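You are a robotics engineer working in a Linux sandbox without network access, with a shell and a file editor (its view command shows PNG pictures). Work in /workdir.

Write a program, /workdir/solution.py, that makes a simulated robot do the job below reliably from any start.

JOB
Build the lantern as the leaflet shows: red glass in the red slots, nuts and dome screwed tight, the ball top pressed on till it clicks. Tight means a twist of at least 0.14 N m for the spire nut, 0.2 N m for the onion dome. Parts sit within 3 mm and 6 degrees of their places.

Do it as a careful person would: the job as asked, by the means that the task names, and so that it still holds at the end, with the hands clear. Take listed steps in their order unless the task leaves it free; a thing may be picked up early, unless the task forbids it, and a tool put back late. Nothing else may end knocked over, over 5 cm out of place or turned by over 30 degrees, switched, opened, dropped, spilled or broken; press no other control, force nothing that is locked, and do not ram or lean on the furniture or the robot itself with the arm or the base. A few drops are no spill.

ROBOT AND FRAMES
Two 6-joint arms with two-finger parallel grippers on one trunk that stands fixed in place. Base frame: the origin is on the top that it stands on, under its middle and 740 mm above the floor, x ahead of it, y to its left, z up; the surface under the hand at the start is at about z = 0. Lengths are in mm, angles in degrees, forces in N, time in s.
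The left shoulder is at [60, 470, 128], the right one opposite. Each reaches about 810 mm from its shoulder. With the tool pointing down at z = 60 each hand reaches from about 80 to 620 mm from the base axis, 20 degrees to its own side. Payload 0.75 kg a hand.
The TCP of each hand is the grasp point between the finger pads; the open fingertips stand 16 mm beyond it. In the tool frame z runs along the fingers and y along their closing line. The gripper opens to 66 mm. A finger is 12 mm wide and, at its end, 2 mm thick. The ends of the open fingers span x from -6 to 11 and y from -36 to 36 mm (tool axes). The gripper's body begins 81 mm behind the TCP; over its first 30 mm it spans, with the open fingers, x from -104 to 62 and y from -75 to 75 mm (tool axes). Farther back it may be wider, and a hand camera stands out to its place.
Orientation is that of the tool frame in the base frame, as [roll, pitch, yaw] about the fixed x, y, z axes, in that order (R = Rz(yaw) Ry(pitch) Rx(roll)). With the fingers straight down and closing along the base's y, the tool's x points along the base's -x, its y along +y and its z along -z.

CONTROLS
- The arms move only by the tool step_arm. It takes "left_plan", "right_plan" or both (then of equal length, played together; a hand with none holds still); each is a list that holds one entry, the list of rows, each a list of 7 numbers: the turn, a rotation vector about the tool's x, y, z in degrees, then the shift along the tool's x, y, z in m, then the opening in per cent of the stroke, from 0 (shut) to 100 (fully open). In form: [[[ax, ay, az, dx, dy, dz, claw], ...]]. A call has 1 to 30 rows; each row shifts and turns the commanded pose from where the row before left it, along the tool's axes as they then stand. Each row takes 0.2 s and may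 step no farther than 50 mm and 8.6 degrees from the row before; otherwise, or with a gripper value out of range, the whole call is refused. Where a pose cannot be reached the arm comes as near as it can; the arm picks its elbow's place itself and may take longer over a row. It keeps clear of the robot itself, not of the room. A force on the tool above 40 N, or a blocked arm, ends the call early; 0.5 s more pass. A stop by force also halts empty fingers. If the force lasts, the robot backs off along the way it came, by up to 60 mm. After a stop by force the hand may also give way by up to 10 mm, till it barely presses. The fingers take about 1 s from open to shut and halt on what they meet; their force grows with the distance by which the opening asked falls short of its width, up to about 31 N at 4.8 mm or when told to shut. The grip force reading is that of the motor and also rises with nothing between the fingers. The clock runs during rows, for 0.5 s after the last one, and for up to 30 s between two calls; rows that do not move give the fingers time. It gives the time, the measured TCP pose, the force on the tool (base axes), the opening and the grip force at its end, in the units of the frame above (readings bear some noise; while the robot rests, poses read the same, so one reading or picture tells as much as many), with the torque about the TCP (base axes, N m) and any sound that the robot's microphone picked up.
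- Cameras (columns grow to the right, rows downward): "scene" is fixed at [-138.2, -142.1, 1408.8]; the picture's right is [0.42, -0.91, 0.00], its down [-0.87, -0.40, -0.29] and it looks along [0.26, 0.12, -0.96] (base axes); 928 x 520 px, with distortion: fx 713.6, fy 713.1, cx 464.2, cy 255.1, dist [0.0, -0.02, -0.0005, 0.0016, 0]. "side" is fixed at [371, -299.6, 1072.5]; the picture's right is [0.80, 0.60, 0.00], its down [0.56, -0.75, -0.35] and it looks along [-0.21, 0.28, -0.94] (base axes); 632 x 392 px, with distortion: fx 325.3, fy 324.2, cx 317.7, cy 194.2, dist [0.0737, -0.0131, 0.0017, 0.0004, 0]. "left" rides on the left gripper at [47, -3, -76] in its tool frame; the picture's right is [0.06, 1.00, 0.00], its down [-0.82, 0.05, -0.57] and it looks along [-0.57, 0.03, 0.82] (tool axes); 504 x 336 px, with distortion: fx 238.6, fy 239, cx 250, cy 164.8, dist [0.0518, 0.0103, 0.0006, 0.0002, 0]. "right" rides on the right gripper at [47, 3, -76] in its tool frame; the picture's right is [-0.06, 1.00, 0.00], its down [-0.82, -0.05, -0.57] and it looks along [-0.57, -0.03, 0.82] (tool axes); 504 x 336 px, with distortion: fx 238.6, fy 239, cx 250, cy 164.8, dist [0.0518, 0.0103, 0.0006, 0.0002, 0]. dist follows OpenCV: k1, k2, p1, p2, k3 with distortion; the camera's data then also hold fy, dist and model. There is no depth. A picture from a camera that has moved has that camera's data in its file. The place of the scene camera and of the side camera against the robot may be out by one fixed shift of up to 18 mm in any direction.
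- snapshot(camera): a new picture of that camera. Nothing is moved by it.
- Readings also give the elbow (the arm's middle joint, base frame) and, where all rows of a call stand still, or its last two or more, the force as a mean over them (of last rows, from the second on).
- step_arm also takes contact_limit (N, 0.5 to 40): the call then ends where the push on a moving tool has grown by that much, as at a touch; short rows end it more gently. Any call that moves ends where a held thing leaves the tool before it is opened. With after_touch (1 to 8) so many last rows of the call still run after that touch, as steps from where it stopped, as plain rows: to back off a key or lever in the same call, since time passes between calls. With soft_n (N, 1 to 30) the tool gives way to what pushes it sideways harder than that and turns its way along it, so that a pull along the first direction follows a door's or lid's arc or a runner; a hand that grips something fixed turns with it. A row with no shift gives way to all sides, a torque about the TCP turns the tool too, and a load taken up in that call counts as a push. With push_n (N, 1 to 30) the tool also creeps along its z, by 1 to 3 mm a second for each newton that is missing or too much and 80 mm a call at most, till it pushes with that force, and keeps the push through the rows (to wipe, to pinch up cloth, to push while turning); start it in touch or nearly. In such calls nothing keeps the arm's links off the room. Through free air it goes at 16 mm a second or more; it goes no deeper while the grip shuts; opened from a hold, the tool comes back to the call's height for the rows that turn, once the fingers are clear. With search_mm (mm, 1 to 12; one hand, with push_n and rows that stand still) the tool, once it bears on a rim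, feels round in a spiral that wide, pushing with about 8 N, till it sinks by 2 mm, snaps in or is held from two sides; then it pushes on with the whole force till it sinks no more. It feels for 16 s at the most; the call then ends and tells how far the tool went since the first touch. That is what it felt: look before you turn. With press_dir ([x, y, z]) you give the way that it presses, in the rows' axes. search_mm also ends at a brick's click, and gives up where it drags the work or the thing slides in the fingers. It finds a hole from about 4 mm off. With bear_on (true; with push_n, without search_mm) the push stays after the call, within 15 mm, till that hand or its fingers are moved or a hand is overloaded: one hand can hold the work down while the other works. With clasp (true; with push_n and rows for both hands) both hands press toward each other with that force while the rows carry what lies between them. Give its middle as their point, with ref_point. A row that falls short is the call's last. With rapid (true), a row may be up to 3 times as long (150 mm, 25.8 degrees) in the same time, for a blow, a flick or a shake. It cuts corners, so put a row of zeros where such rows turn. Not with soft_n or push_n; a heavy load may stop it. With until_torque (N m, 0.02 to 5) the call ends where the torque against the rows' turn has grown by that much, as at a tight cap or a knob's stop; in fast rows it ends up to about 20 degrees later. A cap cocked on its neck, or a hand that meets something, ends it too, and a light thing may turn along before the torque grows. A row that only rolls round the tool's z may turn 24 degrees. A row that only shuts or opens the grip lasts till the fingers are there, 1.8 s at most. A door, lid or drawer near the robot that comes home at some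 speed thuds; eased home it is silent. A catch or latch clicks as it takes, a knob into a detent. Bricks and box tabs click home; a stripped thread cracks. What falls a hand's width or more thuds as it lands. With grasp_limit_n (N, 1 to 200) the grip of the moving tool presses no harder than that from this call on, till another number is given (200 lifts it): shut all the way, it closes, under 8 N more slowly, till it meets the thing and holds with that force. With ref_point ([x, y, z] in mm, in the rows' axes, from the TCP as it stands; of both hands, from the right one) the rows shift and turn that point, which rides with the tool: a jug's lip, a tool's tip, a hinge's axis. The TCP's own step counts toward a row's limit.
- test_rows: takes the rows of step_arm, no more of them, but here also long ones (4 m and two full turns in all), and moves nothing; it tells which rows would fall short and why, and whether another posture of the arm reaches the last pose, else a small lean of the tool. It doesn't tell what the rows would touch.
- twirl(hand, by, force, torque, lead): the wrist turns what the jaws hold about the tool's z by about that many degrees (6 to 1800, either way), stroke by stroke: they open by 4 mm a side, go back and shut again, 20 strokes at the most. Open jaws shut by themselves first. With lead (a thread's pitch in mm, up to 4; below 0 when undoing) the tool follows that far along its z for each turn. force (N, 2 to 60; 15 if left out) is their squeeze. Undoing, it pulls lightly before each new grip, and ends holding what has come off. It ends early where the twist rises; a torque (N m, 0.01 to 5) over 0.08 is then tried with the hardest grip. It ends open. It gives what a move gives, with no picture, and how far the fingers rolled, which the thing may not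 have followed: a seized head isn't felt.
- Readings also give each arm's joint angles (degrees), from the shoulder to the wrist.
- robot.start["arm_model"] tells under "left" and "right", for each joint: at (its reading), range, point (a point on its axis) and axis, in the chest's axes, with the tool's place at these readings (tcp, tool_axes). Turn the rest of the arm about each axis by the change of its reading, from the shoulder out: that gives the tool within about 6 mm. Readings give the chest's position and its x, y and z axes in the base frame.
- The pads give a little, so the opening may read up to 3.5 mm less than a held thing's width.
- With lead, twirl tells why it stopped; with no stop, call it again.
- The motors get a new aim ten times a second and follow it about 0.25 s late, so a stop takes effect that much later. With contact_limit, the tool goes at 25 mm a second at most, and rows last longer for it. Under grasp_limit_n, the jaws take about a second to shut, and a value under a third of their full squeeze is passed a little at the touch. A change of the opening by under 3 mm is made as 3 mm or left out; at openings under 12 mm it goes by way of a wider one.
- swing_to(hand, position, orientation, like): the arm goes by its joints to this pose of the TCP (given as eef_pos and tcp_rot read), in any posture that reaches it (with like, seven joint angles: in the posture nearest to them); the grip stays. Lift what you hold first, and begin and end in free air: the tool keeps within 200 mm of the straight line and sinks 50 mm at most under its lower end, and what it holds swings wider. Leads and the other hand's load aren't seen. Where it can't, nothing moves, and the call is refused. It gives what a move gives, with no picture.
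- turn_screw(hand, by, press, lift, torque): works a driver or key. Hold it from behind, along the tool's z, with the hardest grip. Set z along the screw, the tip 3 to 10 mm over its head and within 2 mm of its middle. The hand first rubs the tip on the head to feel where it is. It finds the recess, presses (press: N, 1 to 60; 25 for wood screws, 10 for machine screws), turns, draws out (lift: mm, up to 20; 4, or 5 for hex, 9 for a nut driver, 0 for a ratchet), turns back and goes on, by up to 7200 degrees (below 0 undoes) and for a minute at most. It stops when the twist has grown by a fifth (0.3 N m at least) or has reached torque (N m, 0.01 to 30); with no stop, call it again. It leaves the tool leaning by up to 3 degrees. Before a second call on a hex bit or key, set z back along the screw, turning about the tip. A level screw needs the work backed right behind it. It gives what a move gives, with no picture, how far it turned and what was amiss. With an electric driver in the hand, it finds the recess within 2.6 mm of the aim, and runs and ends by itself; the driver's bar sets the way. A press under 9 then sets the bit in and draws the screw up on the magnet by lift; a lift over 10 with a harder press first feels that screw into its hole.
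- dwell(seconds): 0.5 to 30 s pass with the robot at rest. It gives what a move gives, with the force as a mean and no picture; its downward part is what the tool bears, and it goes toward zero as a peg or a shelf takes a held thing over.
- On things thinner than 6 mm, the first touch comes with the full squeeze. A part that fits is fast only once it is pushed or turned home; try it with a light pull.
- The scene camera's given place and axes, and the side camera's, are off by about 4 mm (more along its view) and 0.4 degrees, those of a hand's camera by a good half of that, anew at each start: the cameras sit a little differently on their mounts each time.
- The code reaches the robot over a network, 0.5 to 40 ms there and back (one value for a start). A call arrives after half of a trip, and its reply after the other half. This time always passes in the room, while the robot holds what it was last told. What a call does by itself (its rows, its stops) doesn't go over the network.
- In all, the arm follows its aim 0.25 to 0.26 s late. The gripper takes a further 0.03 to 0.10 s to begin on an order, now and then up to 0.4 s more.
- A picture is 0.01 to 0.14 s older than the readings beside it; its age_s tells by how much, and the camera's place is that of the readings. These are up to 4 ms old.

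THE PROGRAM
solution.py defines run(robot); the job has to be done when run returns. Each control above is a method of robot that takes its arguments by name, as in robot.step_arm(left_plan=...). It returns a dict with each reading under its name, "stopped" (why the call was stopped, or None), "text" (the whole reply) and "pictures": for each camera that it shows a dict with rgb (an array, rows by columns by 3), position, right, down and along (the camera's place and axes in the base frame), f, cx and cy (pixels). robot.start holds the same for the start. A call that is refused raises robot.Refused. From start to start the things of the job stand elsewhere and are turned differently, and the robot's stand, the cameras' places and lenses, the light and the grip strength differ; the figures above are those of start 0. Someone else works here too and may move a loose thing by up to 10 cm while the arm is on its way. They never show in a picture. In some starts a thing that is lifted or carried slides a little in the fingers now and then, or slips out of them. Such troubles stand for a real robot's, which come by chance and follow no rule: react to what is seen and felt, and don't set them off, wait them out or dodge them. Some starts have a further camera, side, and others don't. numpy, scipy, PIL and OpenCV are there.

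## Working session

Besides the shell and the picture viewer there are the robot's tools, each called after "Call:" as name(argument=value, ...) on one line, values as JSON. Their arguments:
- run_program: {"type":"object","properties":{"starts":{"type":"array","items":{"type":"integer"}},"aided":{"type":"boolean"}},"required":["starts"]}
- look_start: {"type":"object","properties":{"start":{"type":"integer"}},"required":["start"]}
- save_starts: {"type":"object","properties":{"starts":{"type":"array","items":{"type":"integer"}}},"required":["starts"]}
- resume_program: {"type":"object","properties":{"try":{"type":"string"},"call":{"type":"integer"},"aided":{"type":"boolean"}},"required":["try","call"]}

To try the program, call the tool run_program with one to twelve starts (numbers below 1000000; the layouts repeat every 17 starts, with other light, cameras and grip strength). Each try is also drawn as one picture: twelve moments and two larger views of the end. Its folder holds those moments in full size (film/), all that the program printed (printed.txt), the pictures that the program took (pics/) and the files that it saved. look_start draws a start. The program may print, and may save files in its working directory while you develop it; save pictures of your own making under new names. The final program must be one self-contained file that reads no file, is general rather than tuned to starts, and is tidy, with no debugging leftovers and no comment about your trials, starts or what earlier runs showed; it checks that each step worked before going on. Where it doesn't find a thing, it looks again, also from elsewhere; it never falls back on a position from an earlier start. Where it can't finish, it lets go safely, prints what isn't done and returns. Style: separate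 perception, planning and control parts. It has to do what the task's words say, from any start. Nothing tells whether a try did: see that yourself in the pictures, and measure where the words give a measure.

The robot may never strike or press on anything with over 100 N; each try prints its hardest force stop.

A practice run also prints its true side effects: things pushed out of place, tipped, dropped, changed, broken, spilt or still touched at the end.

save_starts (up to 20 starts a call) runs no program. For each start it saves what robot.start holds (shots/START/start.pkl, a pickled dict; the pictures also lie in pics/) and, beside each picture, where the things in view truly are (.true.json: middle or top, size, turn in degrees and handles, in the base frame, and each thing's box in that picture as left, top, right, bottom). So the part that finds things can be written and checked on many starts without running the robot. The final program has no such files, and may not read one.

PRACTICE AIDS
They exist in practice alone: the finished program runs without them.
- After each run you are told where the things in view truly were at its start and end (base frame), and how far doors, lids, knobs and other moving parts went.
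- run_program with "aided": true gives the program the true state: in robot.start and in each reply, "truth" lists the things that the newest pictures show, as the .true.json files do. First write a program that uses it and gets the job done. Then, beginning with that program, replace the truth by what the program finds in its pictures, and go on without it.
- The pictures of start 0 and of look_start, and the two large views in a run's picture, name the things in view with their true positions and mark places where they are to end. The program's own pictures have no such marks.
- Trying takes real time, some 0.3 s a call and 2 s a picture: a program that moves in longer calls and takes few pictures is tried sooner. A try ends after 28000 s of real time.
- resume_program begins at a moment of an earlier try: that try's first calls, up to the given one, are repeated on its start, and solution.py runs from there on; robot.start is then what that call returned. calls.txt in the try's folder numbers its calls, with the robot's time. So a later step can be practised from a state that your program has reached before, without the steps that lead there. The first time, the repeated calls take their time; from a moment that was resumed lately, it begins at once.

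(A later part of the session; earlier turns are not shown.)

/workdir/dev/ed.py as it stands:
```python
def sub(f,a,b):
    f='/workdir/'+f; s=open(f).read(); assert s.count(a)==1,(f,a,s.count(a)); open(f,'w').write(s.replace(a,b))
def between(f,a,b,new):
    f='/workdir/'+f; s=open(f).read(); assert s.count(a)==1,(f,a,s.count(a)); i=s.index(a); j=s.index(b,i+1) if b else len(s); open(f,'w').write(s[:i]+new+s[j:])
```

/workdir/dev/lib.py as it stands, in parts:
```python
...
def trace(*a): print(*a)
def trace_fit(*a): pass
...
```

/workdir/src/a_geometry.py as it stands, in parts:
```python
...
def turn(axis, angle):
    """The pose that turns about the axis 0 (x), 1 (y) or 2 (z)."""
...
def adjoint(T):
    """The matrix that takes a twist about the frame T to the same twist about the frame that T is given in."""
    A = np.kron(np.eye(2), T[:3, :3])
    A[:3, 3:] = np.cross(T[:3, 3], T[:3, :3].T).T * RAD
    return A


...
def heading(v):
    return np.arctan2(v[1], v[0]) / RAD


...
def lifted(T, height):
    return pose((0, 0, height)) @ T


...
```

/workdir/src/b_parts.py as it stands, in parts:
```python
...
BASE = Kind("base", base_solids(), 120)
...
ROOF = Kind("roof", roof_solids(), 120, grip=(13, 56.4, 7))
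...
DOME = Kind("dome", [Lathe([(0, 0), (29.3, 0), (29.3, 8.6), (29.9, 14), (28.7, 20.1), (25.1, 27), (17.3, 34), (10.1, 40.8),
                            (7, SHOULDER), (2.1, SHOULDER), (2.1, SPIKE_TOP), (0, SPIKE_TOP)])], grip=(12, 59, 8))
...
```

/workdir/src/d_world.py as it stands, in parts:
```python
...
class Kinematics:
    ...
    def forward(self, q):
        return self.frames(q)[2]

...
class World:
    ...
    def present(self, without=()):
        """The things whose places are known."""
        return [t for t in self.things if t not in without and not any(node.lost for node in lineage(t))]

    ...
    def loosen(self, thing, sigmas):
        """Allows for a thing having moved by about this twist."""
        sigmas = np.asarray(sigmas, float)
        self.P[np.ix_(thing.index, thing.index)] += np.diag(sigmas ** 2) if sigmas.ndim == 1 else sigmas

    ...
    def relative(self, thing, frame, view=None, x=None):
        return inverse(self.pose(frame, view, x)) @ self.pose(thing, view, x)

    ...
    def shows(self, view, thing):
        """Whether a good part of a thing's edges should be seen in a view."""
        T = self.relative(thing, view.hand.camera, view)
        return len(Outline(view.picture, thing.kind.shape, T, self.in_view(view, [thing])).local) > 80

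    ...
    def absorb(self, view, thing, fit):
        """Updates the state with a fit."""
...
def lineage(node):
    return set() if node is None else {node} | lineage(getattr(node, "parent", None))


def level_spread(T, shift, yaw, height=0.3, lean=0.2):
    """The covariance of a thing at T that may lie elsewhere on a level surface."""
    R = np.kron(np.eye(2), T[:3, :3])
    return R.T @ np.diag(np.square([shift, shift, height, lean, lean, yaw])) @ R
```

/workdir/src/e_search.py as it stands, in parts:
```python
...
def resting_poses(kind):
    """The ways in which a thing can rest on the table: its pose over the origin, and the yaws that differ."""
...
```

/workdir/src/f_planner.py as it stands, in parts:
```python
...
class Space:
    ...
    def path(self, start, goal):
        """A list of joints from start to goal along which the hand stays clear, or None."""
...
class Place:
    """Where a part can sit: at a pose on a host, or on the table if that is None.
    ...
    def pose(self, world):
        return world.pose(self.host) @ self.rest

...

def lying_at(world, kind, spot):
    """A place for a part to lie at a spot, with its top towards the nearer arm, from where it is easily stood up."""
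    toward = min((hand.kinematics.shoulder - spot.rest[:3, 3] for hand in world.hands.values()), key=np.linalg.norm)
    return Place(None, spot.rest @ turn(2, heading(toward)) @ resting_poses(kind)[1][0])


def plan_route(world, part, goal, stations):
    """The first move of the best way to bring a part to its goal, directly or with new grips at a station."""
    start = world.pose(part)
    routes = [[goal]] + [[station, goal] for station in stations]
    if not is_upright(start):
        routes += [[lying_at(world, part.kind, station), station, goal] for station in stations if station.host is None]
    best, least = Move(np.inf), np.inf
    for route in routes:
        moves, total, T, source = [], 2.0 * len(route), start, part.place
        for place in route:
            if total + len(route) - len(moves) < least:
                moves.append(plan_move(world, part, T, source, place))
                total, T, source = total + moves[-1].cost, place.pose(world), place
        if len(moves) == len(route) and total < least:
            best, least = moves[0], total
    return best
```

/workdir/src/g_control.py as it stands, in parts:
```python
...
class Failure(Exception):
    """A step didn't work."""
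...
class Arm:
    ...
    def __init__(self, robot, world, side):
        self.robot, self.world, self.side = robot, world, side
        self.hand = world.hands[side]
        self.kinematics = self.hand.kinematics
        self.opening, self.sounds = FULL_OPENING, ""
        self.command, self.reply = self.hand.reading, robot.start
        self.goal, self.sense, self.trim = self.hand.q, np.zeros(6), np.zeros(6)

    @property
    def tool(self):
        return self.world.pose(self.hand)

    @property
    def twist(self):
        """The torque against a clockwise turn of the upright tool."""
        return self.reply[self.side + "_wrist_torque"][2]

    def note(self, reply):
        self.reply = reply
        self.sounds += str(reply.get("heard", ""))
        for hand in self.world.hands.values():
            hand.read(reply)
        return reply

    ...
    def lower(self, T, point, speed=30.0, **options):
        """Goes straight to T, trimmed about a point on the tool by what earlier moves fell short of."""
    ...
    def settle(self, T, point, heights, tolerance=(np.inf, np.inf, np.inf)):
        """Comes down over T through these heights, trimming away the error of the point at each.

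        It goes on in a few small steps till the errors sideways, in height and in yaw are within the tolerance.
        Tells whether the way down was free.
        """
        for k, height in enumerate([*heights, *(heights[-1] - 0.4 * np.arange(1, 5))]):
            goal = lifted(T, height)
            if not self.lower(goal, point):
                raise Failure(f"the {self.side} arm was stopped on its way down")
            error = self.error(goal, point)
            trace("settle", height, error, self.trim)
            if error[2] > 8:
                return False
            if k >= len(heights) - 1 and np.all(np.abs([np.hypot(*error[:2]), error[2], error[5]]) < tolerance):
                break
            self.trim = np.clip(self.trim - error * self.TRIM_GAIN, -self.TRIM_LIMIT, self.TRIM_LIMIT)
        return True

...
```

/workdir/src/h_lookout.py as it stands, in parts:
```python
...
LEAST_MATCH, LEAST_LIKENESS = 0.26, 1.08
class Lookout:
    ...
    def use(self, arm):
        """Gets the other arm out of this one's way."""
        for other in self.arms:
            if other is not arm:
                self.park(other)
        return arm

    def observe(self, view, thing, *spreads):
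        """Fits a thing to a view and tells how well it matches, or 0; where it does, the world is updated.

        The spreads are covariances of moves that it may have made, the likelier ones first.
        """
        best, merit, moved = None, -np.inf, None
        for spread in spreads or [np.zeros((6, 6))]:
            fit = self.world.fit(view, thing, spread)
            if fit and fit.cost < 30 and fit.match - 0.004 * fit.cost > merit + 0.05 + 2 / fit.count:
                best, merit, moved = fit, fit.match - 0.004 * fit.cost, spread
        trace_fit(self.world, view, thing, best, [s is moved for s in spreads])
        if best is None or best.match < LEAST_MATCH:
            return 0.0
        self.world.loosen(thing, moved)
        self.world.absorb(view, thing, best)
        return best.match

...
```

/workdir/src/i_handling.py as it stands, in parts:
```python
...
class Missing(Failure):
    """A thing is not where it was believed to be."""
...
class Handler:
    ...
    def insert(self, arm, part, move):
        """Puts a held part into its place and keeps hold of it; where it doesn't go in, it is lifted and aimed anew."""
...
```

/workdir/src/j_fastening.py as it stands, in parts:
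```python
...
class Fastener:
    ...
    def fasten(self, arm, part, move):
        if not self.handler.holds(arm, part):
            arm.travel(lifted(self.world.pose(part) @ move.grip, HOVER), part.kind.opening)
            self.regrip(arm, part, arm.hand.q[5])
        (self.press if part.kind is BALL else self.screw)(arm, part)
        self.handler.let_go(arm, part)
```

```bash
cd /workdir; cat src/i_handling.py src/j_fastening.py
```

```text
# ======================================================================================
# Skills: handling
# ======================================================================================

class Missing(Failure):
    """A thing is not where it was believed to be."""

    def __init__(self, thing, where):
        super().__init__(f"the {thing.kind.name} is not {where}")
        self.thing = thing


class Handler:
    """Takes parts and fits them, checking each stage."""

    def __init__(self, lookout):
        self.lookout, self.world = lookout, lookout.world
        self.watcher, self.watched_from = None, []

    def arm_of(self, hand):
        return next(arm for arm in self.lookout.arms if arm.hand is hand)

    def observe_host(self, view, host, without=()):
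        """Measures the rack or the lantern that a part stands on or is to go on."""
        for root in [thing for thing in lineage(host) if thing.parent is None]:
            T = self.world.pose(root)
            tops = [t for t in self.world.present(without) if t.kind in (ROOF, DOME) and root in lineage(t)]
            matches = [self.lookout.observe(view, root, level_spread(T, 0.2, 0.1, 0, 0), level_spread(T, 3, 3, 0, 0))]
            matches += [self.lookout.observe(view, top, level_spread(np.eye(4), 0.1, 0.05, 0, 0)) for top in tops]
            if root.kind is BASE and max(matches) < 0.4 and any(self.world.shows(view, t) for t in [root, *tops]):
                raise Missing(root, "where it was")

    def observe_loose(self, view, part):
        """Measures a part that is about to be taken."""
        self.observe_host(view, part.parent)
        T = self.world.pose(part)
        spreads = [level_spread(T, 0.7, 1.0, 0.1, 0.3)] + ([] if part.parent else [level_spread(T, 5, 12, 0.1, 0.3)])
        if not self.lookout.observe(view, part, *spreads):
            raise Missing(part, "where it was")

    @staticmethod
    def grip_spread(part, sigmas):
        """The covariance of a held part that may shift and turn about the grip, with sigmas in the tool's axes.

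        The pads leave a flat part less freedom than a round one, and the roof can turn between them.
        """
        freedom = {PANEL: (1, 1, 1, 0.3, 0.6, 1), ROOF: (1, 1, 1, 1, 1, 6)}.get(part.kind, 1)
        about = adjoint(pose((0, 0, part.kind.grip_height), part.rest[:3, :3].T))
        return about @ np.diag(np.square(np.multiply(sigmas, freedom))) @ about.T

    def attach(self, part, hand):
        """Notes a part as held: the fingers have centred it and lined it up."""
        T = self.world.relative(part, hand)
        grip_point = carry(T, (0, 0, part.kind.grip_height))
        z = unit(T[:3, 2] * (1, 0, 1))
        y = np.array([0, np.sign(T[1, 1]), 0]) if part.kind is PANEL else unit(np.cross(z, T[:3, 0]))
        T = pose(grip_point * (1, 0, 1), np.array([np.cross(y, z), y, z]).T) @ pose((0, 0, -part.kind.grip_height))
        self.world.put(part, hand, T, np.zeros(6))
        self.world.loosen(part, self.grip_spread(part, (0.7, 0.3, 0.7, 0.5, 1.0, 0.3)))

    @staticmethod
    def holds(arm, part):
        return arm.opening == 0 and max(part.kind.width - 4, 0.3) < arm.hand.width < part.kind.width + 2

    def check_width(self, arm, part):
        if not self.holds(arm, part):
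            raise Missing(part, f"in the {arm.side} hand")

    def take(self, arm, part, move):
        kind, way = part.kind, part.place.way(self.world) if part.place else [-35 * DOWN]
        pad = carry(inverse(move.grip), (0, 0, kind.grip_height))
        arm.sounds = ""
        arm.travel(lifted(self.world.pose(part) @ move.grip, HOVER), kind.opening)
        self.observe_loose(arm.view(), part)
        arm.settle(self.world.pose(part) @ move.grip, pad, (18, 8))
        self.observe_loose(arm.view(), part)
        arm.settle(self.world.pose(part) @ move.grip, pad, (4, 0.5), (1.0, 1.2, 2.0))
        width = arm.grip(0)
        trace("gripped", kind.name, width, arm.reply[arm.side + "_grip_force"])
        self.check_width(arm, part)
        self.attach(part, arm.hand)
        arm.shift(way)
        trace("lifted", arm.hand.width, self.world.pose(part)[:3, 3])
        self.check_width(arm, part)

    def check_held(self, arm, part, host):
        """Measures how a part sits in the fingers, and the host that it is to go on."""
        self.check_width(arm, part)
        slides = [self.grip_spread(part, (0.4, 0.05, 0.7, 0.1, 1.2, 0.08)), self.grip_spread(part, (2.5, 0.1, 4, 0.3, 6, 0.4))]
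        if self.watcher:
            view, afresh = self.watcher.view(), self.grip_spread(part, (0.4, 0.4, 0.4, 0.8, 0.8, 0))
            self.observe_host(view, host)
            if self.lookout.observe(view, part, *[slide + afresh for slide in slides]):
                slides = []
        view = arm.view()
        self.observe_host(view, host)
        seen = self.lookout.observe(view, part, *slides)
        trace("held", seen, arm.hand.width, self.world.x[part.index], "spread", self.world.spread(part, host))

    def watch(self, arm, part, place):
        """Has the other arm watch a part's entry, from a new side and across the way that the part can swing."""
        point, swing = carry(place.pose(self.world), (0, 0, place.entry + 8)), unit(np.cross(arm.tool[:3, 1], DOWN))
        unlike = [point + swing - DOWN, point - swing - DOWN, *self.watched_from]
        self.watcher = self.lookout.post_watcher(arm, point, place.entry + 25, unlike)
        if self.watcher:
            self.watched_from.append(self.world.pose(self.watcher.hand.camera)[:3, 3])
        trace("watcher", self.watcher and self.watched_from[-1] - point, swing)

    def tool_for(self, arm, part, move, shift=(0, 0, 0)):
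        """The tool pose that puts a held part on its seat, and the part's foot in the tool frame."""
        held = self.world.relative(part, arm.hand)
        return pose(shift) @ self.world.pose(move.place.host) @ move.seat @ inverse(held), held[:3, 3]

    def height_over(self, part, move):
        return (self.world.pose(part) - self.world.pose(move.place.host) @ move.seat)[2, 3]

    def align(self, arm, part, move, shift=(0, 0, 0)):
        """Holds a part just over the height where it starts to enter its place."""
        entry = move.place.entry
        arm.settle(*self.tool_for(arm, part, move, shift), [entry + 12])
        self.check_held(arm, part, move.place.host)
        arm.settle(*self.tool_for(arm, part, move, shift), (entry + 8.5, entry + 5.5, entry + 3),
                   (0.6, 2.5, 0.4 if part.kind is ROOF else 1.5))

    def sink(self, arm, part, move, height, shift=(0, 0, 0), speed=20.0):
        """Commands a held part down to a height over its seat and tells which it has reached."""
        T, foot = self.tool_for(arm, part, move, shift)
        arm.lower(lifted(T, height), foot, speed)
        self.check_width(arm, part)
        trace("sink", height, "reached", self.height_over(part, move), arm.error(lifted(T, height), foot), arm.reply[arm.side + "_force"])
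        return self.height_over(part, move)

    def bring(self, arm, part, move):
        """Carries a held part to its place and stops over it."""
        way = move.place.way(self.world)
        arm.travel(self.tool_for(arm, part, move, way[-1])[0], still=0)
        if len(way) > 1:
            arm.settle(*self.tool_for(arm, part, move, way[1]), (8, 4))
            self.check_held(arm, part, move.place.host)
            arm.settle(*self.tool_for(arm, part, move, way[1]), [2])

    def enter(self, arm, part, move, shift):
        """Lowers a held part onto its place; tells whether it went in rather than coming down on a rim."""
        entry, stop = move.place.entry, move.place.stop
        self.align(arm, part, move, shift)
        inside = max(entry - 4, 0.55 * entry + 0.45 * stop)
        height = self.sink(arm, part, move, entry - 6, shift)
        if inside < height < (entry - 1.5 if part.kind.is_long else np.inf):
            height = self.sink(arm, part, move, entry - 10, shift)
        return height < inside

    def slide_home(self, arm, part, move):
        """Lowers a guided part to its stop, rocking it where it binds; tells whether it got there.

        Long parts fit loosely and settle the last bit by their weight.
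        """
        stop, slack = move.place.stop, 0.4 * min(move.place.entry, 40) if part.kind.is_long else 1.5
        heights = np.arange(move.place.entry - 26, 4, -18)
        for radius in (1.5, 3.0):
            heights = heights[heights < self.height_over(part, move)]
            T, _ = self.tool_for(arm, part, move)
            if not len(heights) or arm.settle(T, np.zeros(3), heights):
                self.sink(arm, part, move, stop - (2 if part.kind.is_long else 4))
            if self.height_over(part, move) < stop + slack:
                return True
            middle = arm.command
            arm.play([pose(polar(radius, 60 * k)) @ middle for k in range(7)] + [middle])
            trace("rocked", radius, self.height_over(part, move))
        self.check_held(arm, part, move.place.host)
        return self.height_over(part, move) < stop + slack + 1

    def insert(self, arm, part, move):
        """Puts a held part into its place and keeps hold of it; where it doesn't go in, it is lifted and aimed anew."""
        place, self.watcher, self.watched_from = move.place, None, []
        self.bring(arm, part, move)
        if place.host is None:
            self.align(arm, part, move)
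            self.sink(arm, part, move, -2)
            return
        foot_unseen = abs(self.world.relative(part, arm.hand)[0, 3]) > 36
        for k, radius in enumerate((0, 0, 1.2, 1.2, 0, 1.8, 1.8, 2.4, 2.4)):
            if k % 3 == 1 or (k == 0 and foot_unseen):
                self.watch(arm, part, place)
            across = (-1) ** k * place.pose(self.world)[:3, 1] if part.kind is PANEL else polar(1, 137.5 * k)
            if self.enter(arm, part, move, radius * across) and self.slide_home(arm, part, move):
                self.lookout.use(arm)
                return
            arm.rise(place.entry + 14 - self.height_over(part, move))
        raise Failure(f"the {part.kind.name} doesn't go into its place")

    def note_placed(self, part, move):
        place, rest = move.place, move.place.rest
        if is_upright(rest):
            rest = planar(*rest[:2, 3], heading(move.seat[:, 0]), rest[2, 3] + place.stop)
        self.world.put(part, place.host, rest, (1, 1, 1.5, 0.7, 0.7, 0.5) if place.host else level_spread(rest, 2.5, 3))
        part.place = place

    def let_go(self, arm, part):
        arm.release(part.kind)
        arm.rise(HOVER)

    def check_placed(self, arm, part):
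        view = arm.view()
        self.observe_host(view, part.parent, [part])
        seen = self.lookout.observe(view, part)
        trace("placed", part.kind.name, seen, self.world.x[part.index])
        if not seen:
            raise Missing(part, "where it was put")

# ======================================================================================
# Skills: fastening
# ======================================================================================

STROKE = 165.0


class Thread:
    """How a part is screwed on.

    stride: the turn between two checks of the twist near the seat. step: the turn between them when tightening.
    tight: the twist reading, in N m, that counts as tight, with a margin. plenty: the one at which tightening ends.
    aside: how far off the tool's axis the part is taken for tightening, as it creeps along the pads.
    """

    def __init__(self, stride, step, tight, plenty, aside):
        self.stride, self.step, self.tight, self.plenty, self.aside = stride, step, tight, plenty, aside


THREADS = {NUT: Thread(46, 8, 0.165, 0.24, 2.8), DOME: Thread(18, 4, 0.27, 0.33, 2.0)}


class Fastener:
    """Screws and presses parts home that sit at the start of their threads or pegs."""

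    def __init__(self, handler):
        self.handler, self.lookout, self.world = handler, handler.lookout, handler.world

    def measure(self, arm, part):
        """The height of a part over its seat."""
        view = arm.view()
        self.handler.observe_host(view, part.parent, [part])
        if not self.lookout.observe(view, part, np.diag([0.1, 0.1, 1.0, 0.1, 0.1, 0]) ** 2):
            raise Missing(part, "on the lantern")
        return (self.world.pose(part) - part.place.pose(self.world))[2, 3]

    def over(self, arm, part):
        """The upright tool pose that grips a part with the wrist turned as it is."""
        x, y, z = self.world.pose(part)[:3, 3]
        return planar(x, y, heading(-arm.tool[:, 0]), z) @ grip_pose(part.kind, 0, 0)

    def regrip(self, arm, part, roll, aside=0.3):
        """Lets go, turns the wrist back and takes the part anew, with its axis this far off the tool's."""
        arm.release(part.kind)
        arm.roll(roll)
        height = self.measure(arm, part)
        arm.settle(self.over(arm, part) @ pose((-aside, 0, 0)), np.array([0, 0, 10.0]), [0.5], (1.0, 2.0, 3.0))
        arm.grip(0)
        self.handler.check_width(arm, part)
        trace("regrip", height, self.world.relative(part, arm.hand)[:3, 3])
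        return height

    def run_down(self, arm, stride):
        """One stroke; tells whether it ended at a rising twist."""
        twists = []
        for angle in np.arange(STROKE, arm.hand.q[5] + 5, -stride)[::-1]:
            arm.roll(angle)
            twists.append(arm.twist)
            if arm.twist > 0.12:
                break
        trace("run", np.array(twists), arm.hand.width)
        return max(twists, default=0) > 0.12

    def tighten(self, arm, thread):
        """Turns on in small steps, till the twist is plenty or the pads slip; tells the twist that was reached."""
        twists, axis = [], pose((thread.aside, 0, 0))
        arm.relax()
        arm.play(arm.led([arm.goal]))
        while len(twists) * thread.step < 64 and sum(twist > thread.plenty for twist in twists) < 2:
            arm.play([arm.command @ axis @ turn(2, thread.step) @ inverse(axis)])
            twists.append(arm.twist)
        trace("tighten", np.array(twists), arm.hand.width)
        return np.mean(sorted(twists)[-3:])

    def screw(self, arm, part):
        thread, tries = THREADS[part.kind], 0
        self.run_down(arm, thread.stride)
        for _ in range(16):
            height = self.regrip(arm, part, -STROKE)
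            if self.run_down(arm, 165 if part.kind is NUT and height > 1.5 else thread.stride):
                self.regrip(arm, part, -30.0, thread.aside)
                if self.tighten(arm, thread) > thread.tight:
                    return
                tries += 1
                if tries == 4:
                    break
        raise Failure(f"the {part.kind.name} doesn't get tight")

    @staticmethod
    def push_till_click(arm, forces):
        for force in [*forces, None]:
            if "snap" in arm.sounds or "click" in arm.sounds:
                return True
            if force:
                arm.push(force)
                trace("push", force, arm.sounds, arm.hand.width)
        return False

    def press(self, arm, part):
        """Presses the ball till it clicks: held at first, then with the fingertips on its top."""
        if self.push_till_click(arm, (13, 16)):
            return
        self.handler.let_go(arm, part)
        self.measure(arm, part)
        arm.grip(12.5)
        arm.settle(self.over(arm, part), np.array([0, 0, FINGERTIP]), (28, 22, 17.5), (0.8, 2.0, 3.0))
        clicked = self.push_till_click(arm, (16, 20, 25))
        arm.rise(10)
        if not clicked:
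            raise Failure(f"the {part.kind.name} doesn't click")

    def fasten(self, arm, part, move):
        if not self.handler.holds(arm, part):
            arm.travel(lifted(self.world.pose(part) @ move.grip, HOVER), part.kind.opening)
            self.regrip(arm, part, arm.hand.q[5])
        (self.press if part.kind is BALL else self.screw)(arm, part)
        self.handler.let_go(arm, part)
```

```bash
cd /workdir; cat src/z_job.py; cat dev/trace.py dev/state.py dev/lib.py dev/build.py dev/ed.py
```

```text
# ======================================================================================
# The job
# ======================================================================================

class Job:
    """The steps of the leaflet, and what to do when one of them goes wrong."""

    TRIES = 12

    def __init__(self, robot):
        self.lookout = Lookout(robot)
        self.world = self.lookout.world
        self.handler = Handler(self.lookout)
        self.fastener = Fastener(self.handler)
        self.base, self.leaflet = self.world.add(BASE), self.world.add(LEAFLET)
        self.racks = [self.world.add(COLUMN_RACK), self.world.add(PANEL_RACK)]
        for rack, kind, yaw, entry, sigmas in zip(self.racks, (COLUMN, PANEL), (0, 60), (PEG, 10),
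                                                  ((1, 1, 0.2, 0.5, 0.5, 0), (1, 0.5, 0.3, 2.5, 0.3, 1))):
            for k in range(6):
                part = self.world.add(kind)
                self.world.put(part, rack, rack_place(k, yaw), sigmas)
                part.place = Place(rack, part.rest, entry)
        for kind in (ROOF, SOCKET, CANDLE, DOME, BALL, NUT, NUT, NUT):
            self.world.add(kind)
        self.red_slots, self.red_panels = [], []

    def parts(self, kind):
        return [thing for thing in self.world.things if thing.kind is kind]

    def survey(self):
        """Calibrates the hands on the base, finds everything and tells the colours."""
        lookout, world = self.lookout, self.world
        views, close = lookout.find_first(self.base, self.leaflet)
        world.far_wall, world.right_wall = table_edges(world, views)
        self.red_slots = red_slots(world, close, self.base)
        loose = [thing for thing in world.things if thing.lost and thing is not self.leaflet]
        lookout.find(loose, lookout.discover(loose, views + close))
        self.red_panels = red_panels(world, views + close, self.parts(PANEL))
        trace_survey(self)

    def steps(self):
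        """The leaflet's steps: like parts, and the places that they go to."""
        base, (roof,), (dome,) = self.base, self.parts(ROOF), self.parts(DOME)
        rods = [Place(base, rod_place(k, PLATE_TOP), (SHORT_ROD if k % 2 else LONG_ROD) - PLATE_TOP) for k in range(6)]
        slots = [Place(base, slot_place(k), SLOT_TOP - PLATE_TOP, polar(12, 60 * k + 30)) for k in range(6)]
        return [
            (self.parts(SOCKET), [Place(base, planar(0, 0, 0, PLATE_TOP), 6)]),
            (self.parts(CANDLE), [Place(base, planar(0, 0, 0, PLATE_TOP + 11), 17)]),
            (self.parts(COLUMN), rods),
            (self.red_panels, [slots[k] for k in self.red_slots]),
            ([p for p in self.parts(PANEL) if p not in self.red_panels], [slots[k] for k in range(6) if k not in self.red_slots]),
            ([roof], [Place(base, planar(0, 0, 0, COLUMN_TOP), LONG_ROD - COLUMN_TOP)]),
            (self.parts(NUT), [Place(base, rod_place(k, ROOF_TOP), LONG_ROD - ROOF_TOP, stop=5.2) for k in (0, 2, 4)]),
            ([dome], [Place(roof, planar(0, 0, 0, DOME_SEAT), NECK_TOP - DOME_SEAT, stop=2.3)]),
            (self.parts(BALL), [Place(dome, planar(0, 0, 0, SHOULDER), SPIKE_TOP - SHOULDER, stop=1.3)]),
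        ]

    def build(self):
        steps = self.steps()
        for (parts, places), following in zip(steps, steps[1:] + [None]):
            if parts[0].kind is ROOF:
                self.stand_up(*following)
            self.fit_all(parts, places)

    def stand_up(self, nuts, places):
        """Stands the nuts up while there is still room round the lantern; those that can't be reached yet have to wait."""
        for nut in nuts:
            try:
                self.work_on(nut, places[0], [], lambda: not nut.lost and is_upright(self.world.pose(nut)))
            except NoRoute as failure:
                print(failure)

    def fit_all(self, parts, places):
        """Fits like parts to like places, first those that are far from the nearer arm; the others serve as stations."""
        def distance(T, hand):
            return np.linalg.norm(T[:3, 3] - hand.kinematics.shoulder)

        near, far = sorted(self.world.hands.values(), key=lambda hand: sum(distance(self.world.pose(p), hand) for p in parts))
        free = [place for place in places if not any(part.fitted and part.place.same_as(place) for part in parts)]
        free.sort(key=lambda place: -distance(place.pose(self.world), near))
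        while free:
            loose = sorted((part for part in parts if not part.fitted), key=lambda part: distance(self.world.pose(part), far))
            for goal, part in itertools.product(free, loose):
                try:
                    self.work_on(part, goal, [place for place in free if place is not goal], lambda: part.fitted)
                except NoRoute as failure:
                    print(failure)
                    if part.place not in free:
                        continue
                    part.fitted = True
                free.remove(part.place)
                trace_done(self, part)
                break
            else:
                raise DeadEnd(f"no {parts[0].kind.name} can be brought to its place")

    def plan(self, part, goal, others):
        taken = [thing.place for thing in self.world.things]
        racked = part.kind in (COLUMN, PANEL) and is_upright(self.world.pose(part))
        stations = [place for place in others if place not in taken] if racked else free_spots(self.world, part, goal)
        move = plan_route(self.world, part, goal, stations)
        if move.hand is None:
            raise NoRoute(f"no arm can bring this {part.kind.name} to that place")
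        trace("move", part.kind.name, move.hand.side, move.cost, "tilt", -np.arcsin(move.grip[2, 0]) / RAD, "direct", move.place is goal, (self.world.pose(move.place.host) @ move.seat)[:3, 3])
        return move

    def work_on(self, part, goal, others, done):
        """Moves a part on towards its goal till done() holds, recovering from what goes wrong."""
        move, source, trouble = None, part.place, None
        for _ in range(self.TRIES):
            try:
                if trouble:
                    self.recover(self.handler.arm_of(move.hand), part, trouble, [move.place, source])
                trouble = None
                if done():
                    return
                if part.parent not in self.world.hands.values() and part.place is not goal:
                    move, source = self.plan(part, goal, others), part.place
                self.carry_out(part, move, goal)
            except Failure as failure:
                print(f"Trouble: {failure}.")
                trace_trouble(self, part, failure)
                trouble = failure
        raise DeadEnd(f"the {part.kind.name} can't be fitted")

    def carry_out(self, part, move, goal):
        """Does what is left to do of a move."""
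        handler = self.handler
        arm = self.lookout.use(handler.arm_of(move.hand))
        if part.place is not move.place:
            if part.parent is not arm.hand:
                handler.take(arm, part, move)
            handler.insert(arm, part, move)
            handler.note_placed(part, move)
            if not move.place.stop:
                handler.let_go(arm, part)
                handler.check_placed(arm, part)
        if move.place.stop:
            self.fastener.fasten(arm, part, move)
        part.fitted = move.place is goal

    def recover(self, arm, part, failure, places):
        """Draws the hand back and finds out where things are; a part may have stayed on or fallen onto one of the places."""
        held = part.parent is arm.hand and self.handler.holds(arm, part)
        missing = failure.thing if isinstance(failure, Missing) else None
        if part.parent is arm.hand and not held:
            missing = part
        foot = self.world.pose(part)[:3, 3]
        near = [place for place in places if place and place.host and np.linalg.norm((place.pose(self.world)[:3, 3] - foot)[:2]) < 25]
        if not held and arm.opening < part.kind.width:
            arm.release(part.kind)
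        arm.rise(max([HOVER] + [place.pose(self.world)[2, 3] + place.entry + 25 - foot[2] for place in near if held]))
        if missing is part:
            self.find_part(part, near)
        elif missing and not self.lookout.confirm(missing):
            self.lookout.find_again(missing)
        self.lookout.find([thing for thing in self.world.things if thing.lost and thing is not self.leaflet])

    def find_part(self, part, places):
        """Looks for a part on some places, and then on the table."""
        last = self.world.pose(part)
        for place in places:
            self.world.put(part, place.host, lifted(place.rest, place.stop / 2), (1, 1, 2, 1, 1, 0.5))
            part.place = place
            root = next(thing for thing in lineage(part) if thing.parent is None)
            if root is not self.base and not self.lookout.confirm(root):
                self.lookout.find_again(root)
            if self.lookout.confirm(part):
                return
        self.world.put(part, None, last, np.zeros(6))
        self.lookout.find_again(part)

    def clear_hands(self):
        """Sets down whatever is still held, and parks the arms."""
        for arm in self.lookout.arms:
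            for part in self.world.children(arm.hand):
                spot = free_spots(self.world, part, Place(None, self.world.pose(part)), 1)[0]
                move = Move(0, arm.hand, None, spot, spot.rest @ turn(2, heading(self.world.pose(part)[:, 0])))
                try:
                    self.handler.insert(self.lookout.use(arm), part, move)
                except Failure as failure:
                    print(f"Trouble: {failure}.")
                self.handler.note_placed(part, move)
            if arm.opening == 0:
                arm.grip(min(arm.hand.width + RELEASE, FULL_OPENING))
                arm.rise(HOVER)
        for arm in self.lookout.arms:
            self.lookout.park(arm)

    def undone(self):
        return [thing.kind.name for thing in self.world.things if thing.kind.width and not thing.fitted]


def run(robot):
    job = Job(robot)
    for stage in ((job.survey, job.build), (job.clear_hands,)):
        try:
            for step in stage:
                step()
        except (Failure, DeadEnd, robot.Refused) as failure:
            print(f"Stopped: {failure}.")
    print("Not fitted: " + ", ".join(job.undone()) if job.undone() else "The lantern is built.")


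# ---- development tracing ----
import pickle, time as _time
np.set_printoptions(linewidth=220,suppress=True,precision=2)
_T={'t':0,'n':0,'pic':0,'robot':None,'log':[],'views':[]}
def _fmt(a):
    if isinstance(a,(float,np.floating)): return f'{a:.2f}'
    return str(a).replace('np.float64','').replace('np.float32','')
cv2.setNumThreads(1)
_F=open('trace.txt','w'); _print=print
def trace(*a): _print(f"[{_T['n']} {_T['t']:.0f}s]",*map(_fmt,a),file=_F,flush=True)
def print(*a): trace('PRINT',*a)
def _draw(world,view,items,name):
    pic=view.picture; s=2
    im=cv2.resize(cv2.LUT(np.ascontiguousarray(pic.rgb[...,::-1]),(255*(np.arange(256)/255)**.8).astype(np.uint8)),None,fx=s,fy=s)
    for sh,T,others,col in items:
        for p in Outline(pic,sh,T,others).pixels: cv2.circle(im,tuple(((p+.5)*s*16-8).astype(int)),10,col,-1,cv2.LINE_AA,4)
    cv2.imwrite(name,im,[cv2.IMWRITE_JPEG_QUALITY,85])
def trace_fit(world,view,thing,fit,which=()):
    E=world.relative(thing,view.hand.camera,view); n=getattr(view,'n',0)
    if fit is None: trace('fit',n,thing.kind.name,None)
    else: trace('fit',n,thing.kind.name,'match',fit.match,'n',fit.count,'cost',fit.cost,'d',to_twist(inverse(E)@fit.T),*(['LOOSE'] if which and not which[0] else []))
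    o=world.in_view(view,[thing])
    _draw(world,view,[(thing.kind.shape,E,o,(255,0,255))]+([(thing.kind.shape,fit.T,o,(0,255,0))] if fit else []),f"f{n:04d}_{thing.kind.name.replace(' ','_')}.jpg")
def _truth(kind,p):
    key={'socket':'socket','candle':'short candle','column':'lantern column','panel':' panel','roof':'roof','nut':'nut','dome':'onion','ball':'ball','base':'lantern base','column rack':'column board','panel rack':'panel rack','leaflet':'leaflet'}[kind.name]
    ts=[t for t in _T.get('truth',[]) if key in t['name']]
    if not ts: return ''
    t=min(ts,key=lambda t:np.linalg.norm(np.array(t['centre'])-p)); return f"TRUE {t['name']} {t['centre']} yaw {t['yaw']} tilt {t['tilt']} z {t['foot_top_z']}"
def trace_survey(job):
    W=job.world
    for t in W.things:
        if t.parent is None: p=carry(W.pose(t),t.kind.shape.centre); trace('FOUND',t.kind.name,t.lost,p,heading(W.pose(t)[:,0]),W.pose(t)[2,2])
    for h in W.hands.values(): trace(h.side,W.x[h.index],W.x[h.camera.index])
    trace('walls',W.far_wall,W.right_wall,'reds',job.red_slots,[W.things.index(p) for p in job.red_panels]); save_state(job.lookout,'found')
def trace_done(job,part):
    W=job.world; p=carry(W.pose(part),part.kind.shape.centre); n=sum(t.fitted for t in W.things)
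    trace('DONE',n,part.kind.name,p,_truth(part.kind,p)); save_state(job.lookout,f'done{n}')
def trace_trouble(job,part,failure):
    W=job.world; p=carry(W.pose(part),part.kind.shape.centre)
    import traceback; trace('TROUBLE',failure,p,[f.name for f in traceback.extract_tb(failure.__traceback__)][2:],_truth(part.kind,p)); save_state(job.lookout,f"trouble{_T['n']}")
_jinit=Job.__init__
def _jinit2(self,robot): _jinit(self,robot); _T['job']=self
Job.__init__=_jinit2
_init=Lookout.__init__
def _init2(self,robot): _init(self,robot); _T['L']=self
Lookout.__init__=_init2
_travel=Arm.travel
def _travel2(self,T,*a,**k):
    try: return _travel(self,T,*a,**k)
    except Failure as e:
        save_state(_T['L'],f"noway{_T['n']}",T=T,side=self.side); raise
Arm.travel=_travel2
_view=Arm.view
def _view2(self):
    v=_view(self); v.n=_T['n']; _T['views'].append((v.n,self.side,[(v.joints[h],v.widths[h]) for h in self.world.hands.values()])); return v
Arm.view=_view2
class _Spy:
    def __init__(s,r): s._r=r; s.start=r.start; s.Refused=r.Refused
    def __getattr__(s,name):
        f=getattr(s._r,name)
        def g(**k):
            o=f(**k); _T['n']+=1; _T['t']=o.get('t',_T['t']); _T['last']=o
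            if name!='snapshot': _T['log'].append((_T['n'],name,k,{a:b for a,b in o.items() if a not in('pictures','truth')}))
            if 'truth' in o: _T['truth']=o['truth']
            odd=[l for l in o['text'].split('\n') if l.split(':')[0] not in _KEYS and 'mean force' not in l and 'joints allow' not in l and 'stops so far' not in l] if name!='snapshot' else []
            if odd: trace('REPLY',name,' | '.join(odd))
            return o
        return g
_KEYS={'t','chest position','chest axes'}|{h+'_'+k for h in('left','right') for k in('eef_pos','tcp_rot','force','wrist_torque','gripper_width','grip_force','joint angles','elbow')}
_run=run
def run(robot):
    t0=_time.time()
    try: _run(_Spy(robot))
    except Exception:
        import traceback; print(''.join(traceback.format_exc().splitlines(True)[-12:]))
    finally:
        if 'L' in _T: save_state(_T['L'],'end')
        pickle.dump(_T['log'],open('log.pkl','wb')); pickle.dump(_T['views'],open('views.pkl','wb')); import resource; trace('real',_time.time()-t0,'cpu',_time.process_time(),'MB',resource.getrusage(0).ru_maxrss//1024)
        L=open('trace.txt').read().split('\n'); _print('troubles',sum('TROUBLE' in l for l in L),'|',L[-4][:100],'|',L[-2])


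def save_state(L,name,**extra):
    W=L.world; nodes=[None]+list(W.hands.values())+W.things
    d=dict(x=W.x,P=W.P,things=[(t.kind.name,nodes.index(t.parent),t.rest,t.lost) for t in W.things],places=[t.place and (t.place.rest,t.place.entry,t.place.aside,t.place.stop) for t in W.things],walls=(W.far_wall,W.right_wall),
           qs=[(h.q,h.width) for h in W.hands.values()],cams=[h.camera.rest for h in W.hands.values()],kin=[h.kinematics.__dict__ for h in W.hands.values()],arms=[(a.command,a.opening,a.trim) for a in L.arms],extra=extra,n=_T['n'],fitted=[t.fitted for t in W.things])
    if 'job' in _T: d['reds']=(_T['job'].red_slots,[W.things.index(p) for p in _T['job'].red_panels])
    pickle.dump(d,open(f'state_{name}.pkl','wb')); trace('CHECKPOINT',name,'call',_T['n'])
def load_state(robot,path):
    d=pickle.load(open(path,'rb')); s=int(path.split('start')[1].split('/')[0].split('_')[0])
    L=Lookout.__new__(Lookout); W=L.world=World(pickle.load(open(f'/workdir/shots/{s%17}/start.pkl','rb')))
    kinds={k.name:k for k in globals().values() if isinstance(k,Kind)}
    for t in d['things']: W.add(kinds[t[0]])
    nodes=[None]+list(W.hands.values())+W.things
    for t,(_,p,r,l) in zip(W.things,d['things']): t.parent,t.rest,t.lost=nodes[p],r,l
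    for t,p in zip(W.things,d.get('places',[])): t.place=p and Place(t.parent,*p)
    for t,f in zip(W.things,d.get('fitted',[])): t.fitted=f
    W.x,W.P=d['x'],d['P']; W.far_wall,W.right_wall=d['walls']
    for h,c,k in zip(W.hands.values(),d['cams'],d['kin']):
        h.camera.rest=c; h.kinematics.__dict__.update(k)
        if robot and 'left_eef_pos' in robot.start: h.read(robot.start)
    if not robot:
        for h,(q,w) in zip(W.hands.values(),d.get('qs',[])): h.q,h.width=q,w
    if not robot: robot=type('R',(),{'start':{'left_eef_pos':0}})
    L.arms=[Arm(robot,W,s) for s in('left','right')]
    for a,(c,o,t) in zip(L.arms,d['arms']): a.command,a.opening,a.trim=c,o,t
    if robot and 'left_eef_pos' not in robot.start: L.arms[0].note(robot.dwell(seconds=0.5))
    for a in L.arms: a.relax()
    _T['n']=d['n']; _T['L']=L
    return L,d['extra']
def load_job(robot,path):
    L,ex=load_state(robot,path); d=pickle.load(open(path,'rb')); W=L.world
    J=Job.__new__(Job); J.lookout,J.world=L,W; J.handler=Handler(L); J.fastener=Fastener(J.handler); J.base,J.leaflet=W.things[:2]; J.racks=W.things[2:4]
    J.red_slots,J.red_panels=d['reds'][0],[W.things[i] for i in d['reds'][1]]; _T['job']=J
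    return J
import glob,os,pickle,json,time,sys
def trace(*a): print(*a)
def trace_fit(*a): pass
for f in sorted(glob.glob('/workdir/src/[a-y]_*.py')): exec(compile(open(f).read(),f,'exec'))
from mont import mont
np.set_printoptions(linewidth=200,suppress=True,precision=2)
def campose(d):
    u,_,v=np.linalg.svd(np.array([d['right'],d['down'],d['along']]).T); return pose(d['position'],u@v)
def loadpic(f):
    d=json.load(open(f[:-4]+'.json')); d['rgb']=cv2.imread(f)[...,::-1].copy(); return d
def draw(pic,items,s=2,crop=None,others=[],gamma=1,sp=3):
    im=cv2.resize((255*(pic.rgb[...,::-1]/255)**gamma).astype(np.uint8),None,fx=s,fy=s,interpolation=cv2.INTER_CUBIC)
    for i,(sh,T) in enumerate(items):
        o=Outline(pic,sh,T,others+items[:i]+items[i+1:],sp)
        for p,t in zip(o.pixels,o.on_table): cv2.circle(im,tuple(((p+.5)*s*16-8).astype(int)),10 if s<4 else 16,(0,255,0) if t else (255,0,255),-1,cv2.LINE_AA,4)
    if crop is not None:
        x0,y0,x1,y1=[max(0,int(c*s)) for c in crop]; im=im[y0:y1,x0:x1]
    return im
def tune(make,x0,views,steps,rounds=3,cov=np.diag([2,2,2,.7,.7,.7])**2):
    """views: list of [pic,T,others]; coordinate search on sharp edge score."""
    x=dict(x0)
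    def score(x,update=False):
        sh=make(**x); t=0
        for v in views:
            f=refine(v[0],sh,v[1],cov if len(v)<4 else v[3],v[2],np.zeros(6))
            if f is None: continue
            t+=f.match
            if update: v[1]=f.T
        return t/len(views)
    for r in range(rounds):
        score(x,True)
        for k,st in steps.items():
            st=st/(1.4**r); ds=np.array([-1,0,1.])*st; sc=[score({**x,k:x[k]+d}) for d in ds]
            a,b,_=np.polyfit(ds,sc,2); x[k]=round(x[k]+(np.clip(-b/2/a,-st,st) if a<0 else ds[np.argmax(sc)]),2)
        print({k:float(v) for k,v in x.items()},round(score(x,True),3),flush=True)
    return x
def mkview(W,e):
    h=W.hands[e['h']]; h.read(e['o']); return View(h,e['pic'])
def calib(s,run='004'):
    st=pickle.load(open(f'/workdir/shots/{s}/start.pkl','rb')); W=World(st)
    L=pickle.load(open(f'/workdir/runs/{run}_start{s}/log.pkl','rb'))
    t=[t for t in json.load(open(f'/workdir/shots/{s}/pics/000_scene.true.json'))['things'] if 'base' in t['name']][0]
    B=W.add(BASE); W.put(B,None,planar(*t['centre'][:2],t['yaw']+60),[3,3,.5,0.05,0.05,2]); V=[]
    for e in L:
        if e['kind']=='pic' and e['h'] in W.hands:
            v=mkview(W,e); V.append(v)
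            if e['tag']=='base':
                f=W.fit(v,B); W.absorb(v,B,f); v.cost=f.cost
    return W,V
def load_run(run):
    """World with calibrated errors and all views of a try."""
    s=int(run.split('start')[1]); D=f'/workdir/runs/{run}'
    st=pickle.load(open(f'/workdir/shots/{s%17}/start.pkl','rb'))
    for h in('left','right'): st['pictures'][h]=loadpic(f'{D}/pics/000_{h}.png')
    W=World(st); base=W.add(BASE); x,P,rest=pickle.load(open(D+'/w.pkl','rb')); n=len(W.x); W.x=x[:n].copy(); W.P=P[:n,:n].copy(); base.rest=rest; base.lost=False
    V=[]
    for f in sorted(glob.glob(D+'/pics/*.png')):
        h=f[:-4].split('_')[-1]
        if h in W.hands and '/000_' not in f: v=View(W.hands[h],loadpic(f)); v.width=66; v.n=f.split('/')[-1][:3]; V.append(v)
    return W,base,V
def topview(a): return np.ascontiguousarray((np.clip(a,0,1)*255).astype(np.uint8).transpose(1,0,*range(2,a.ndim))[::-1,::-1])
def joint_log(run,state=None):
    """per hand: list of (n, t, q_cmd rows, q_read, width, options)"""
    s=int(run.split('start')[1].split('_')[0]); st=pickle.load(open(f'/workdir/shots/{s%17}/start.pkl','rb')); W=World(st)
    L=pickle.load(open(f'/workdir/runs/{run}/log.pkl','rb')); out={'left':[],'right':[]}; cmd={}
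    if state: cmd=dict(zip(('left','right'),[a[0] for a in pickle.load(open('/workdir/runs/'+state,'rb'))['arms']]))
    for n,name,k,o in L:
        for h,H in W.hands.items():
            if name=='swing_to' and k['hand']==h: cmd[h]=pose(k['position'],Rotation.from_euler('xyz',k['orientation'],degrees=True).as_matrix())
            if name=='step_arm' and h+'_plan' in k and h in cmd:
                qs=[H.kinematics.joints(cmd[h])]
                for r in k[h+'_plan'][0]:
                    cmd[h]=cmd[h]@from_twist(np.r_[np.array(r[3:6])*1000,r[:3]]); qs.append(H.kinematics.joints(cmd[h]))
                H.read(o)
                if not o['stopped'] and all(q is not None for q in qs): out[h].append((n,o['t'],np.array(qs),H.q.copy(),H.width,o))
    return out,W
_T={'n':0}
exec(open('/workdir/dev/state.py').read())
def load_views(W,run,ns=None):
    D=f'/workdir/runs/{run}'; V={}; hands=list(W.hands.values())
    log={n:o for n,_,_,o in pickle.load(open(D+'/log.pkl','rb'))}
    calls=[int(l.split()[0]) for l in open(D+'/calls.txt') if 'snapshot' in l]
    files=sorted([f for f in glob.glob(D+'/pics/*.png') if '/000_' not in f],key=lambda f:int(f.split('/')[-1].split('_')[0]))
    keep=[(h.q,h.width) for h in hands]
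    for n,f in list(zip(calls[::-1],files[::-1]))[::-1]:
        h=f[:-4].split('_')[-1]
        if h in W.hands and (ns is None or n in ns):
            for H in hands: H.read(log[max(k for k in log if k<=n)])
            v=View(hands,W.hands[h],loadpic(f)); v.n=n; V[n]=v
    for h,(q,w) in zip(hands,keep): h.q,h.width=q,w
    return V
def crop_at(W,v,t,r=28,s=7,shape=None,T=None,dots=True):
    T=W.relative(t,v.hand.camera,v) if T is None else T; sh=shape or t.kind.shape; c=v.picture.project(carry(T,sh.centre)[None])[0]
    return draw(v.picture,[(sh,T)] if dots else [],s,(c[0]-r,c[1]-r,c[0]+r,c[1]+r),gamma=.8)
import glob,sys
files=sorted(glob.glob('/workdir/src/[a-y]_*.py'))+[sys.argv[1] if len(sys.argv)>1 else '/workdir/src/z_job.py']
for extra in sys.argv[2:]: files.append(extra)
open('/workdir/solution.py','w').write('\n'.join(open(f).read().rstrip('\n')+'\n' for f in files))
def sub(f,a,b):
    f='/workdir/'+f; s=open(f).read(); assert s.count(a)==1,(f,a,s.count(a)); open(f,'w').write(s.replace(a,b))
def between(f,a,b,new):
    f='/workdir/'+f; s=open(f).read(); assert s.count(a)==1,(f,a,s.count(a)); i=s.index(a); j=s.index(b,i+1) if b else len(s); open(f,'w').write(s[:i]+new+s[j:])
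```

```bash
cd /workdir; cat > /tmp/e1.py <<'EOF'
import sys; sys.path.insert(0,'/workdir/dev')
from ed import *
# D, F
sub('src/g_control.py','''    def note(self, reply):''','''    @property
    def lag(self):
        """How far the tool is above where it was sent."""
        return self.hand.reading[2, 3] - self.kinematics.forward(self.goal)[2, 3]

    def note(self, reply):''')
sub('src/g_control.py','''            goal = lifted(T, height)
            if not self.lower(goal, point):
                raise Failure(f"the {self.side} arm was stopped on its way down")
            error = self.error(goal, point)
            trace("settle", height, error, self.trim)
            if error[2] > 8:
                return False''','''            lag = self.lag
            if not self.lower(lifted(T, height), point):
                raise Failure(f"the {self.side} arm was stopped on its way down")
            error = self.error(lifted(T, max(height, heights[-1])), point)
            trace("settle", height, error, self.trim)
            if error[2] > 8 and self.lag > lag + 2.5:
                return False''')
sub('src/i_handling.py','''        arm.settle(self.world.pose(part) @ move.grip, pad, (4, 0.5), (1.0, 1.2, 2.0))
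''','''        if not arm.settle(self.world.pose(part) @ move.grip, pad, (4, 0.5), (1.0, 1.2, 2.0)):
            raise Failure(f"the {arm.side} hand doesn't get down to the {kind.name}")
''')
# E
sub('src/i_handling.py','''                self.lookout.use(arm)
                return
''','''                return
''')
sub('src/j_fastening.py','''    def fasten(self, arm, part, move):
''','''    def fasten(self, arm, part, move):
        self.lookout.use(arm)
''')
# B
between('src/h_lookout.py','    def observe(self','    @staticmethod\n    def go','''    def observe(self, view, thing, *spreads, mover=None):
        """Fits a thing to a view and tells how well it matches, or 0; where it does, the world is updated.

        The spreads are covariances of moves that it, or the mover that it stands on, may have made; the likelier ones first.
        """
        best, merit, moved = None, -np.inf, None
        lever = adjoint(self.world.relative(mover or thing, thing))
        for spread in spreads or [np.zeros((6, 6))]:
            fit = self.world.fit(view, thing, lever @ spread @ lever.T)
            if fit and fit.cost < 30 and fit.match - 0.004 * fit.cost > merit + 0.05 + 2 / fit.count:
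                best, merit, moved = fit, fit.match - 0.004 * fit.cost, spread
        trace_fit(self.world, view, thing, best, [s is moved for s in spreads])
        if best is None or best.match < LEAST_MATCH:
            return 0.0
        self.world.loosen(mover or thing, moved)
        self.world.absorb(view, thing, best)
        return best.match

''')
between('src/i_handling.py','            T = self.world.pose(root)\n            tops','                raise Missing(root','''            moves = [level_spread(self.world.pose(root), shift, yaw, 0, 0) for shift, yaw in ((0.15, 0.08), (3, 3))]
            tops = [t for t in self.world.present(without) if t.kind in (ROOF, DOME) and root in lineage(t)]
            for top in tops:
                self.world.loosen(top, (0.1, 0.1, 0, 0, 0, 0.05))
            matches = [self.lookout.observe(view, thing, *moves, mover=root) for thing in [root, *tops]]
            if root.kind is BASE and max(matches) < 0.35 and any(self.world.shows(view, t) for t in [root, *tops]):
''')
# A
between('src/f_planner.py','def lying_at','def plan_route','''def lying_at(world, kind, spot):
    """Places for a part to lie at a spot, across the way to the nearer arm, from where it is easily stood up."""
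    toward = min((hand.kinematics.shoulder - spot.rest[:3, 3] for hand in world.hands.values()), key=np.linalg.norm)
    return [Place(None, spot.rest @ turn(2, heading(toward) + angle) @ resting_poses(kind)[1][0]) for angle in (75, -75)]


''')
sub('src/f_planner.py','''        routes += [[lying_at(world, part.kind, station), station, goal] for station in stations if station.host is None]
''','''        routes += [[place, station, goal] for station in stations if station.host is None
                   for place in lying_at(world, part.kind, station)]
''')
EOF
python3 /tmp/e1.py; ls runs | tail -30; cat dev/t32.py; sed -n 1,200p dev/t31.py
```

```text
016_start5
017_start5
018_start17
018_start18
018_start19
018_start20
018_start21
018_start22
018_start23
018_start24
018_start25
018_start26
018_start27
018_start28
019_start19
019_start20
019_start21
019_start24
020_start17
020_start18
020_start19
020_start22
020_start23
020_start24
020_start25
020_start26
020_start27
020_start28
020_start29
020_start30
exec(open('/workdir/dev/t31.py').read().split("if __name__")[0])
for s in (17,24,26):
    J=load_job(None,f'/workdir/runs/020_start{s}/state_end.pkl'); W=J.world
    goals=J.steps()[6][1]
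    for n in J.parts(NUT):
        if n.fitted: continue
        T=W.pose(n); print('==',s,T[:3,3],T[:3,2])
        for hand in W.hands.values():
            sp=Space(W,hand,NUT.opening,[n],alone=True); ok=[]
            for tilt in (42,52,60,72,82,90,98,108,120,130):
                for yaw in (0,180):
                    for roll in (-30,-20,-9,0,9,20,30):
                        c,q=approach_cost(sp,T@grip_pose(NUT,yaw+roll,tilt*(1 if yaw==0 else -1)),[-HOVER*DOWN]); 
                        c2,q=approach_cost(sp,T@grip_pose(NUT,yaw+roll,-tilt*(1 if yaw==0 else -1)),[-HOVER*DOWN]); 
                        if min(c,c2)<np.inf: ok.append((tilt,yaw,roll,round(min(c,c2),1)))
            print(hand.side,[(a,b,c,float(d)) for a,b,c,d in ok][:40])
        for st in free_spots(W,n,goals[0]):
            ly=lying_at(W,NUT,st)
            print(st.rest[:2,3],plan_move(W,n,T,None,st).cost,plan_move(W,n,T,None,ly).cost,plan_move(W,n,ly.pose(W),ly,st).cost,[round(plan_move(W,n,st.pose(W),st,g).cost,1) for g in goals])
import sys; sys.path.insert(0,'/workdir/dev')
exec(open('/workdir/dev/lib.py').read()); exec(open('/workdir/src/z_job.py').read())
def plot(W,name):
    im=np.full((820,1200,3),255,np.uint8)
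    px=lambda p:(int(600-p[1]),int(780-p[0]))
    for t in W.present():
        for p in carry(W.pose(t),t.kind.shape.cloud): cv2.circle(im,px(p),1,(0,0,255) if t.kind is NUT else (120,120,120),-1)
        if t.kind is NUT: cv2.line(im,px(W.pose(t)[:3,3]),px(carry(W.pose(t),(0,0,45))),(255,0,0),1)
    for sh,T in W.fixtures:
        for p in carry(T,sh.cloud): cv2.circle(im,px(p),1,(0,0,0),-1)
    cv2.putText(im,name,(10,30),0,1,(0,0,0),2)
    return im
if __name__=='__main__':
  ims=[]
  for s in (17,24,26):
    J=load_job(None,f'/workdir/runs/020_start{s}/state_end.pkl'); W=J.world
    for n in J.parts(NUT): T=W.pose(n); print(s,n.fitted,T[:3,3],T[:3,2])
    ims.append(plot(W,str(s)))
  mont(ims,2,0.65)
```

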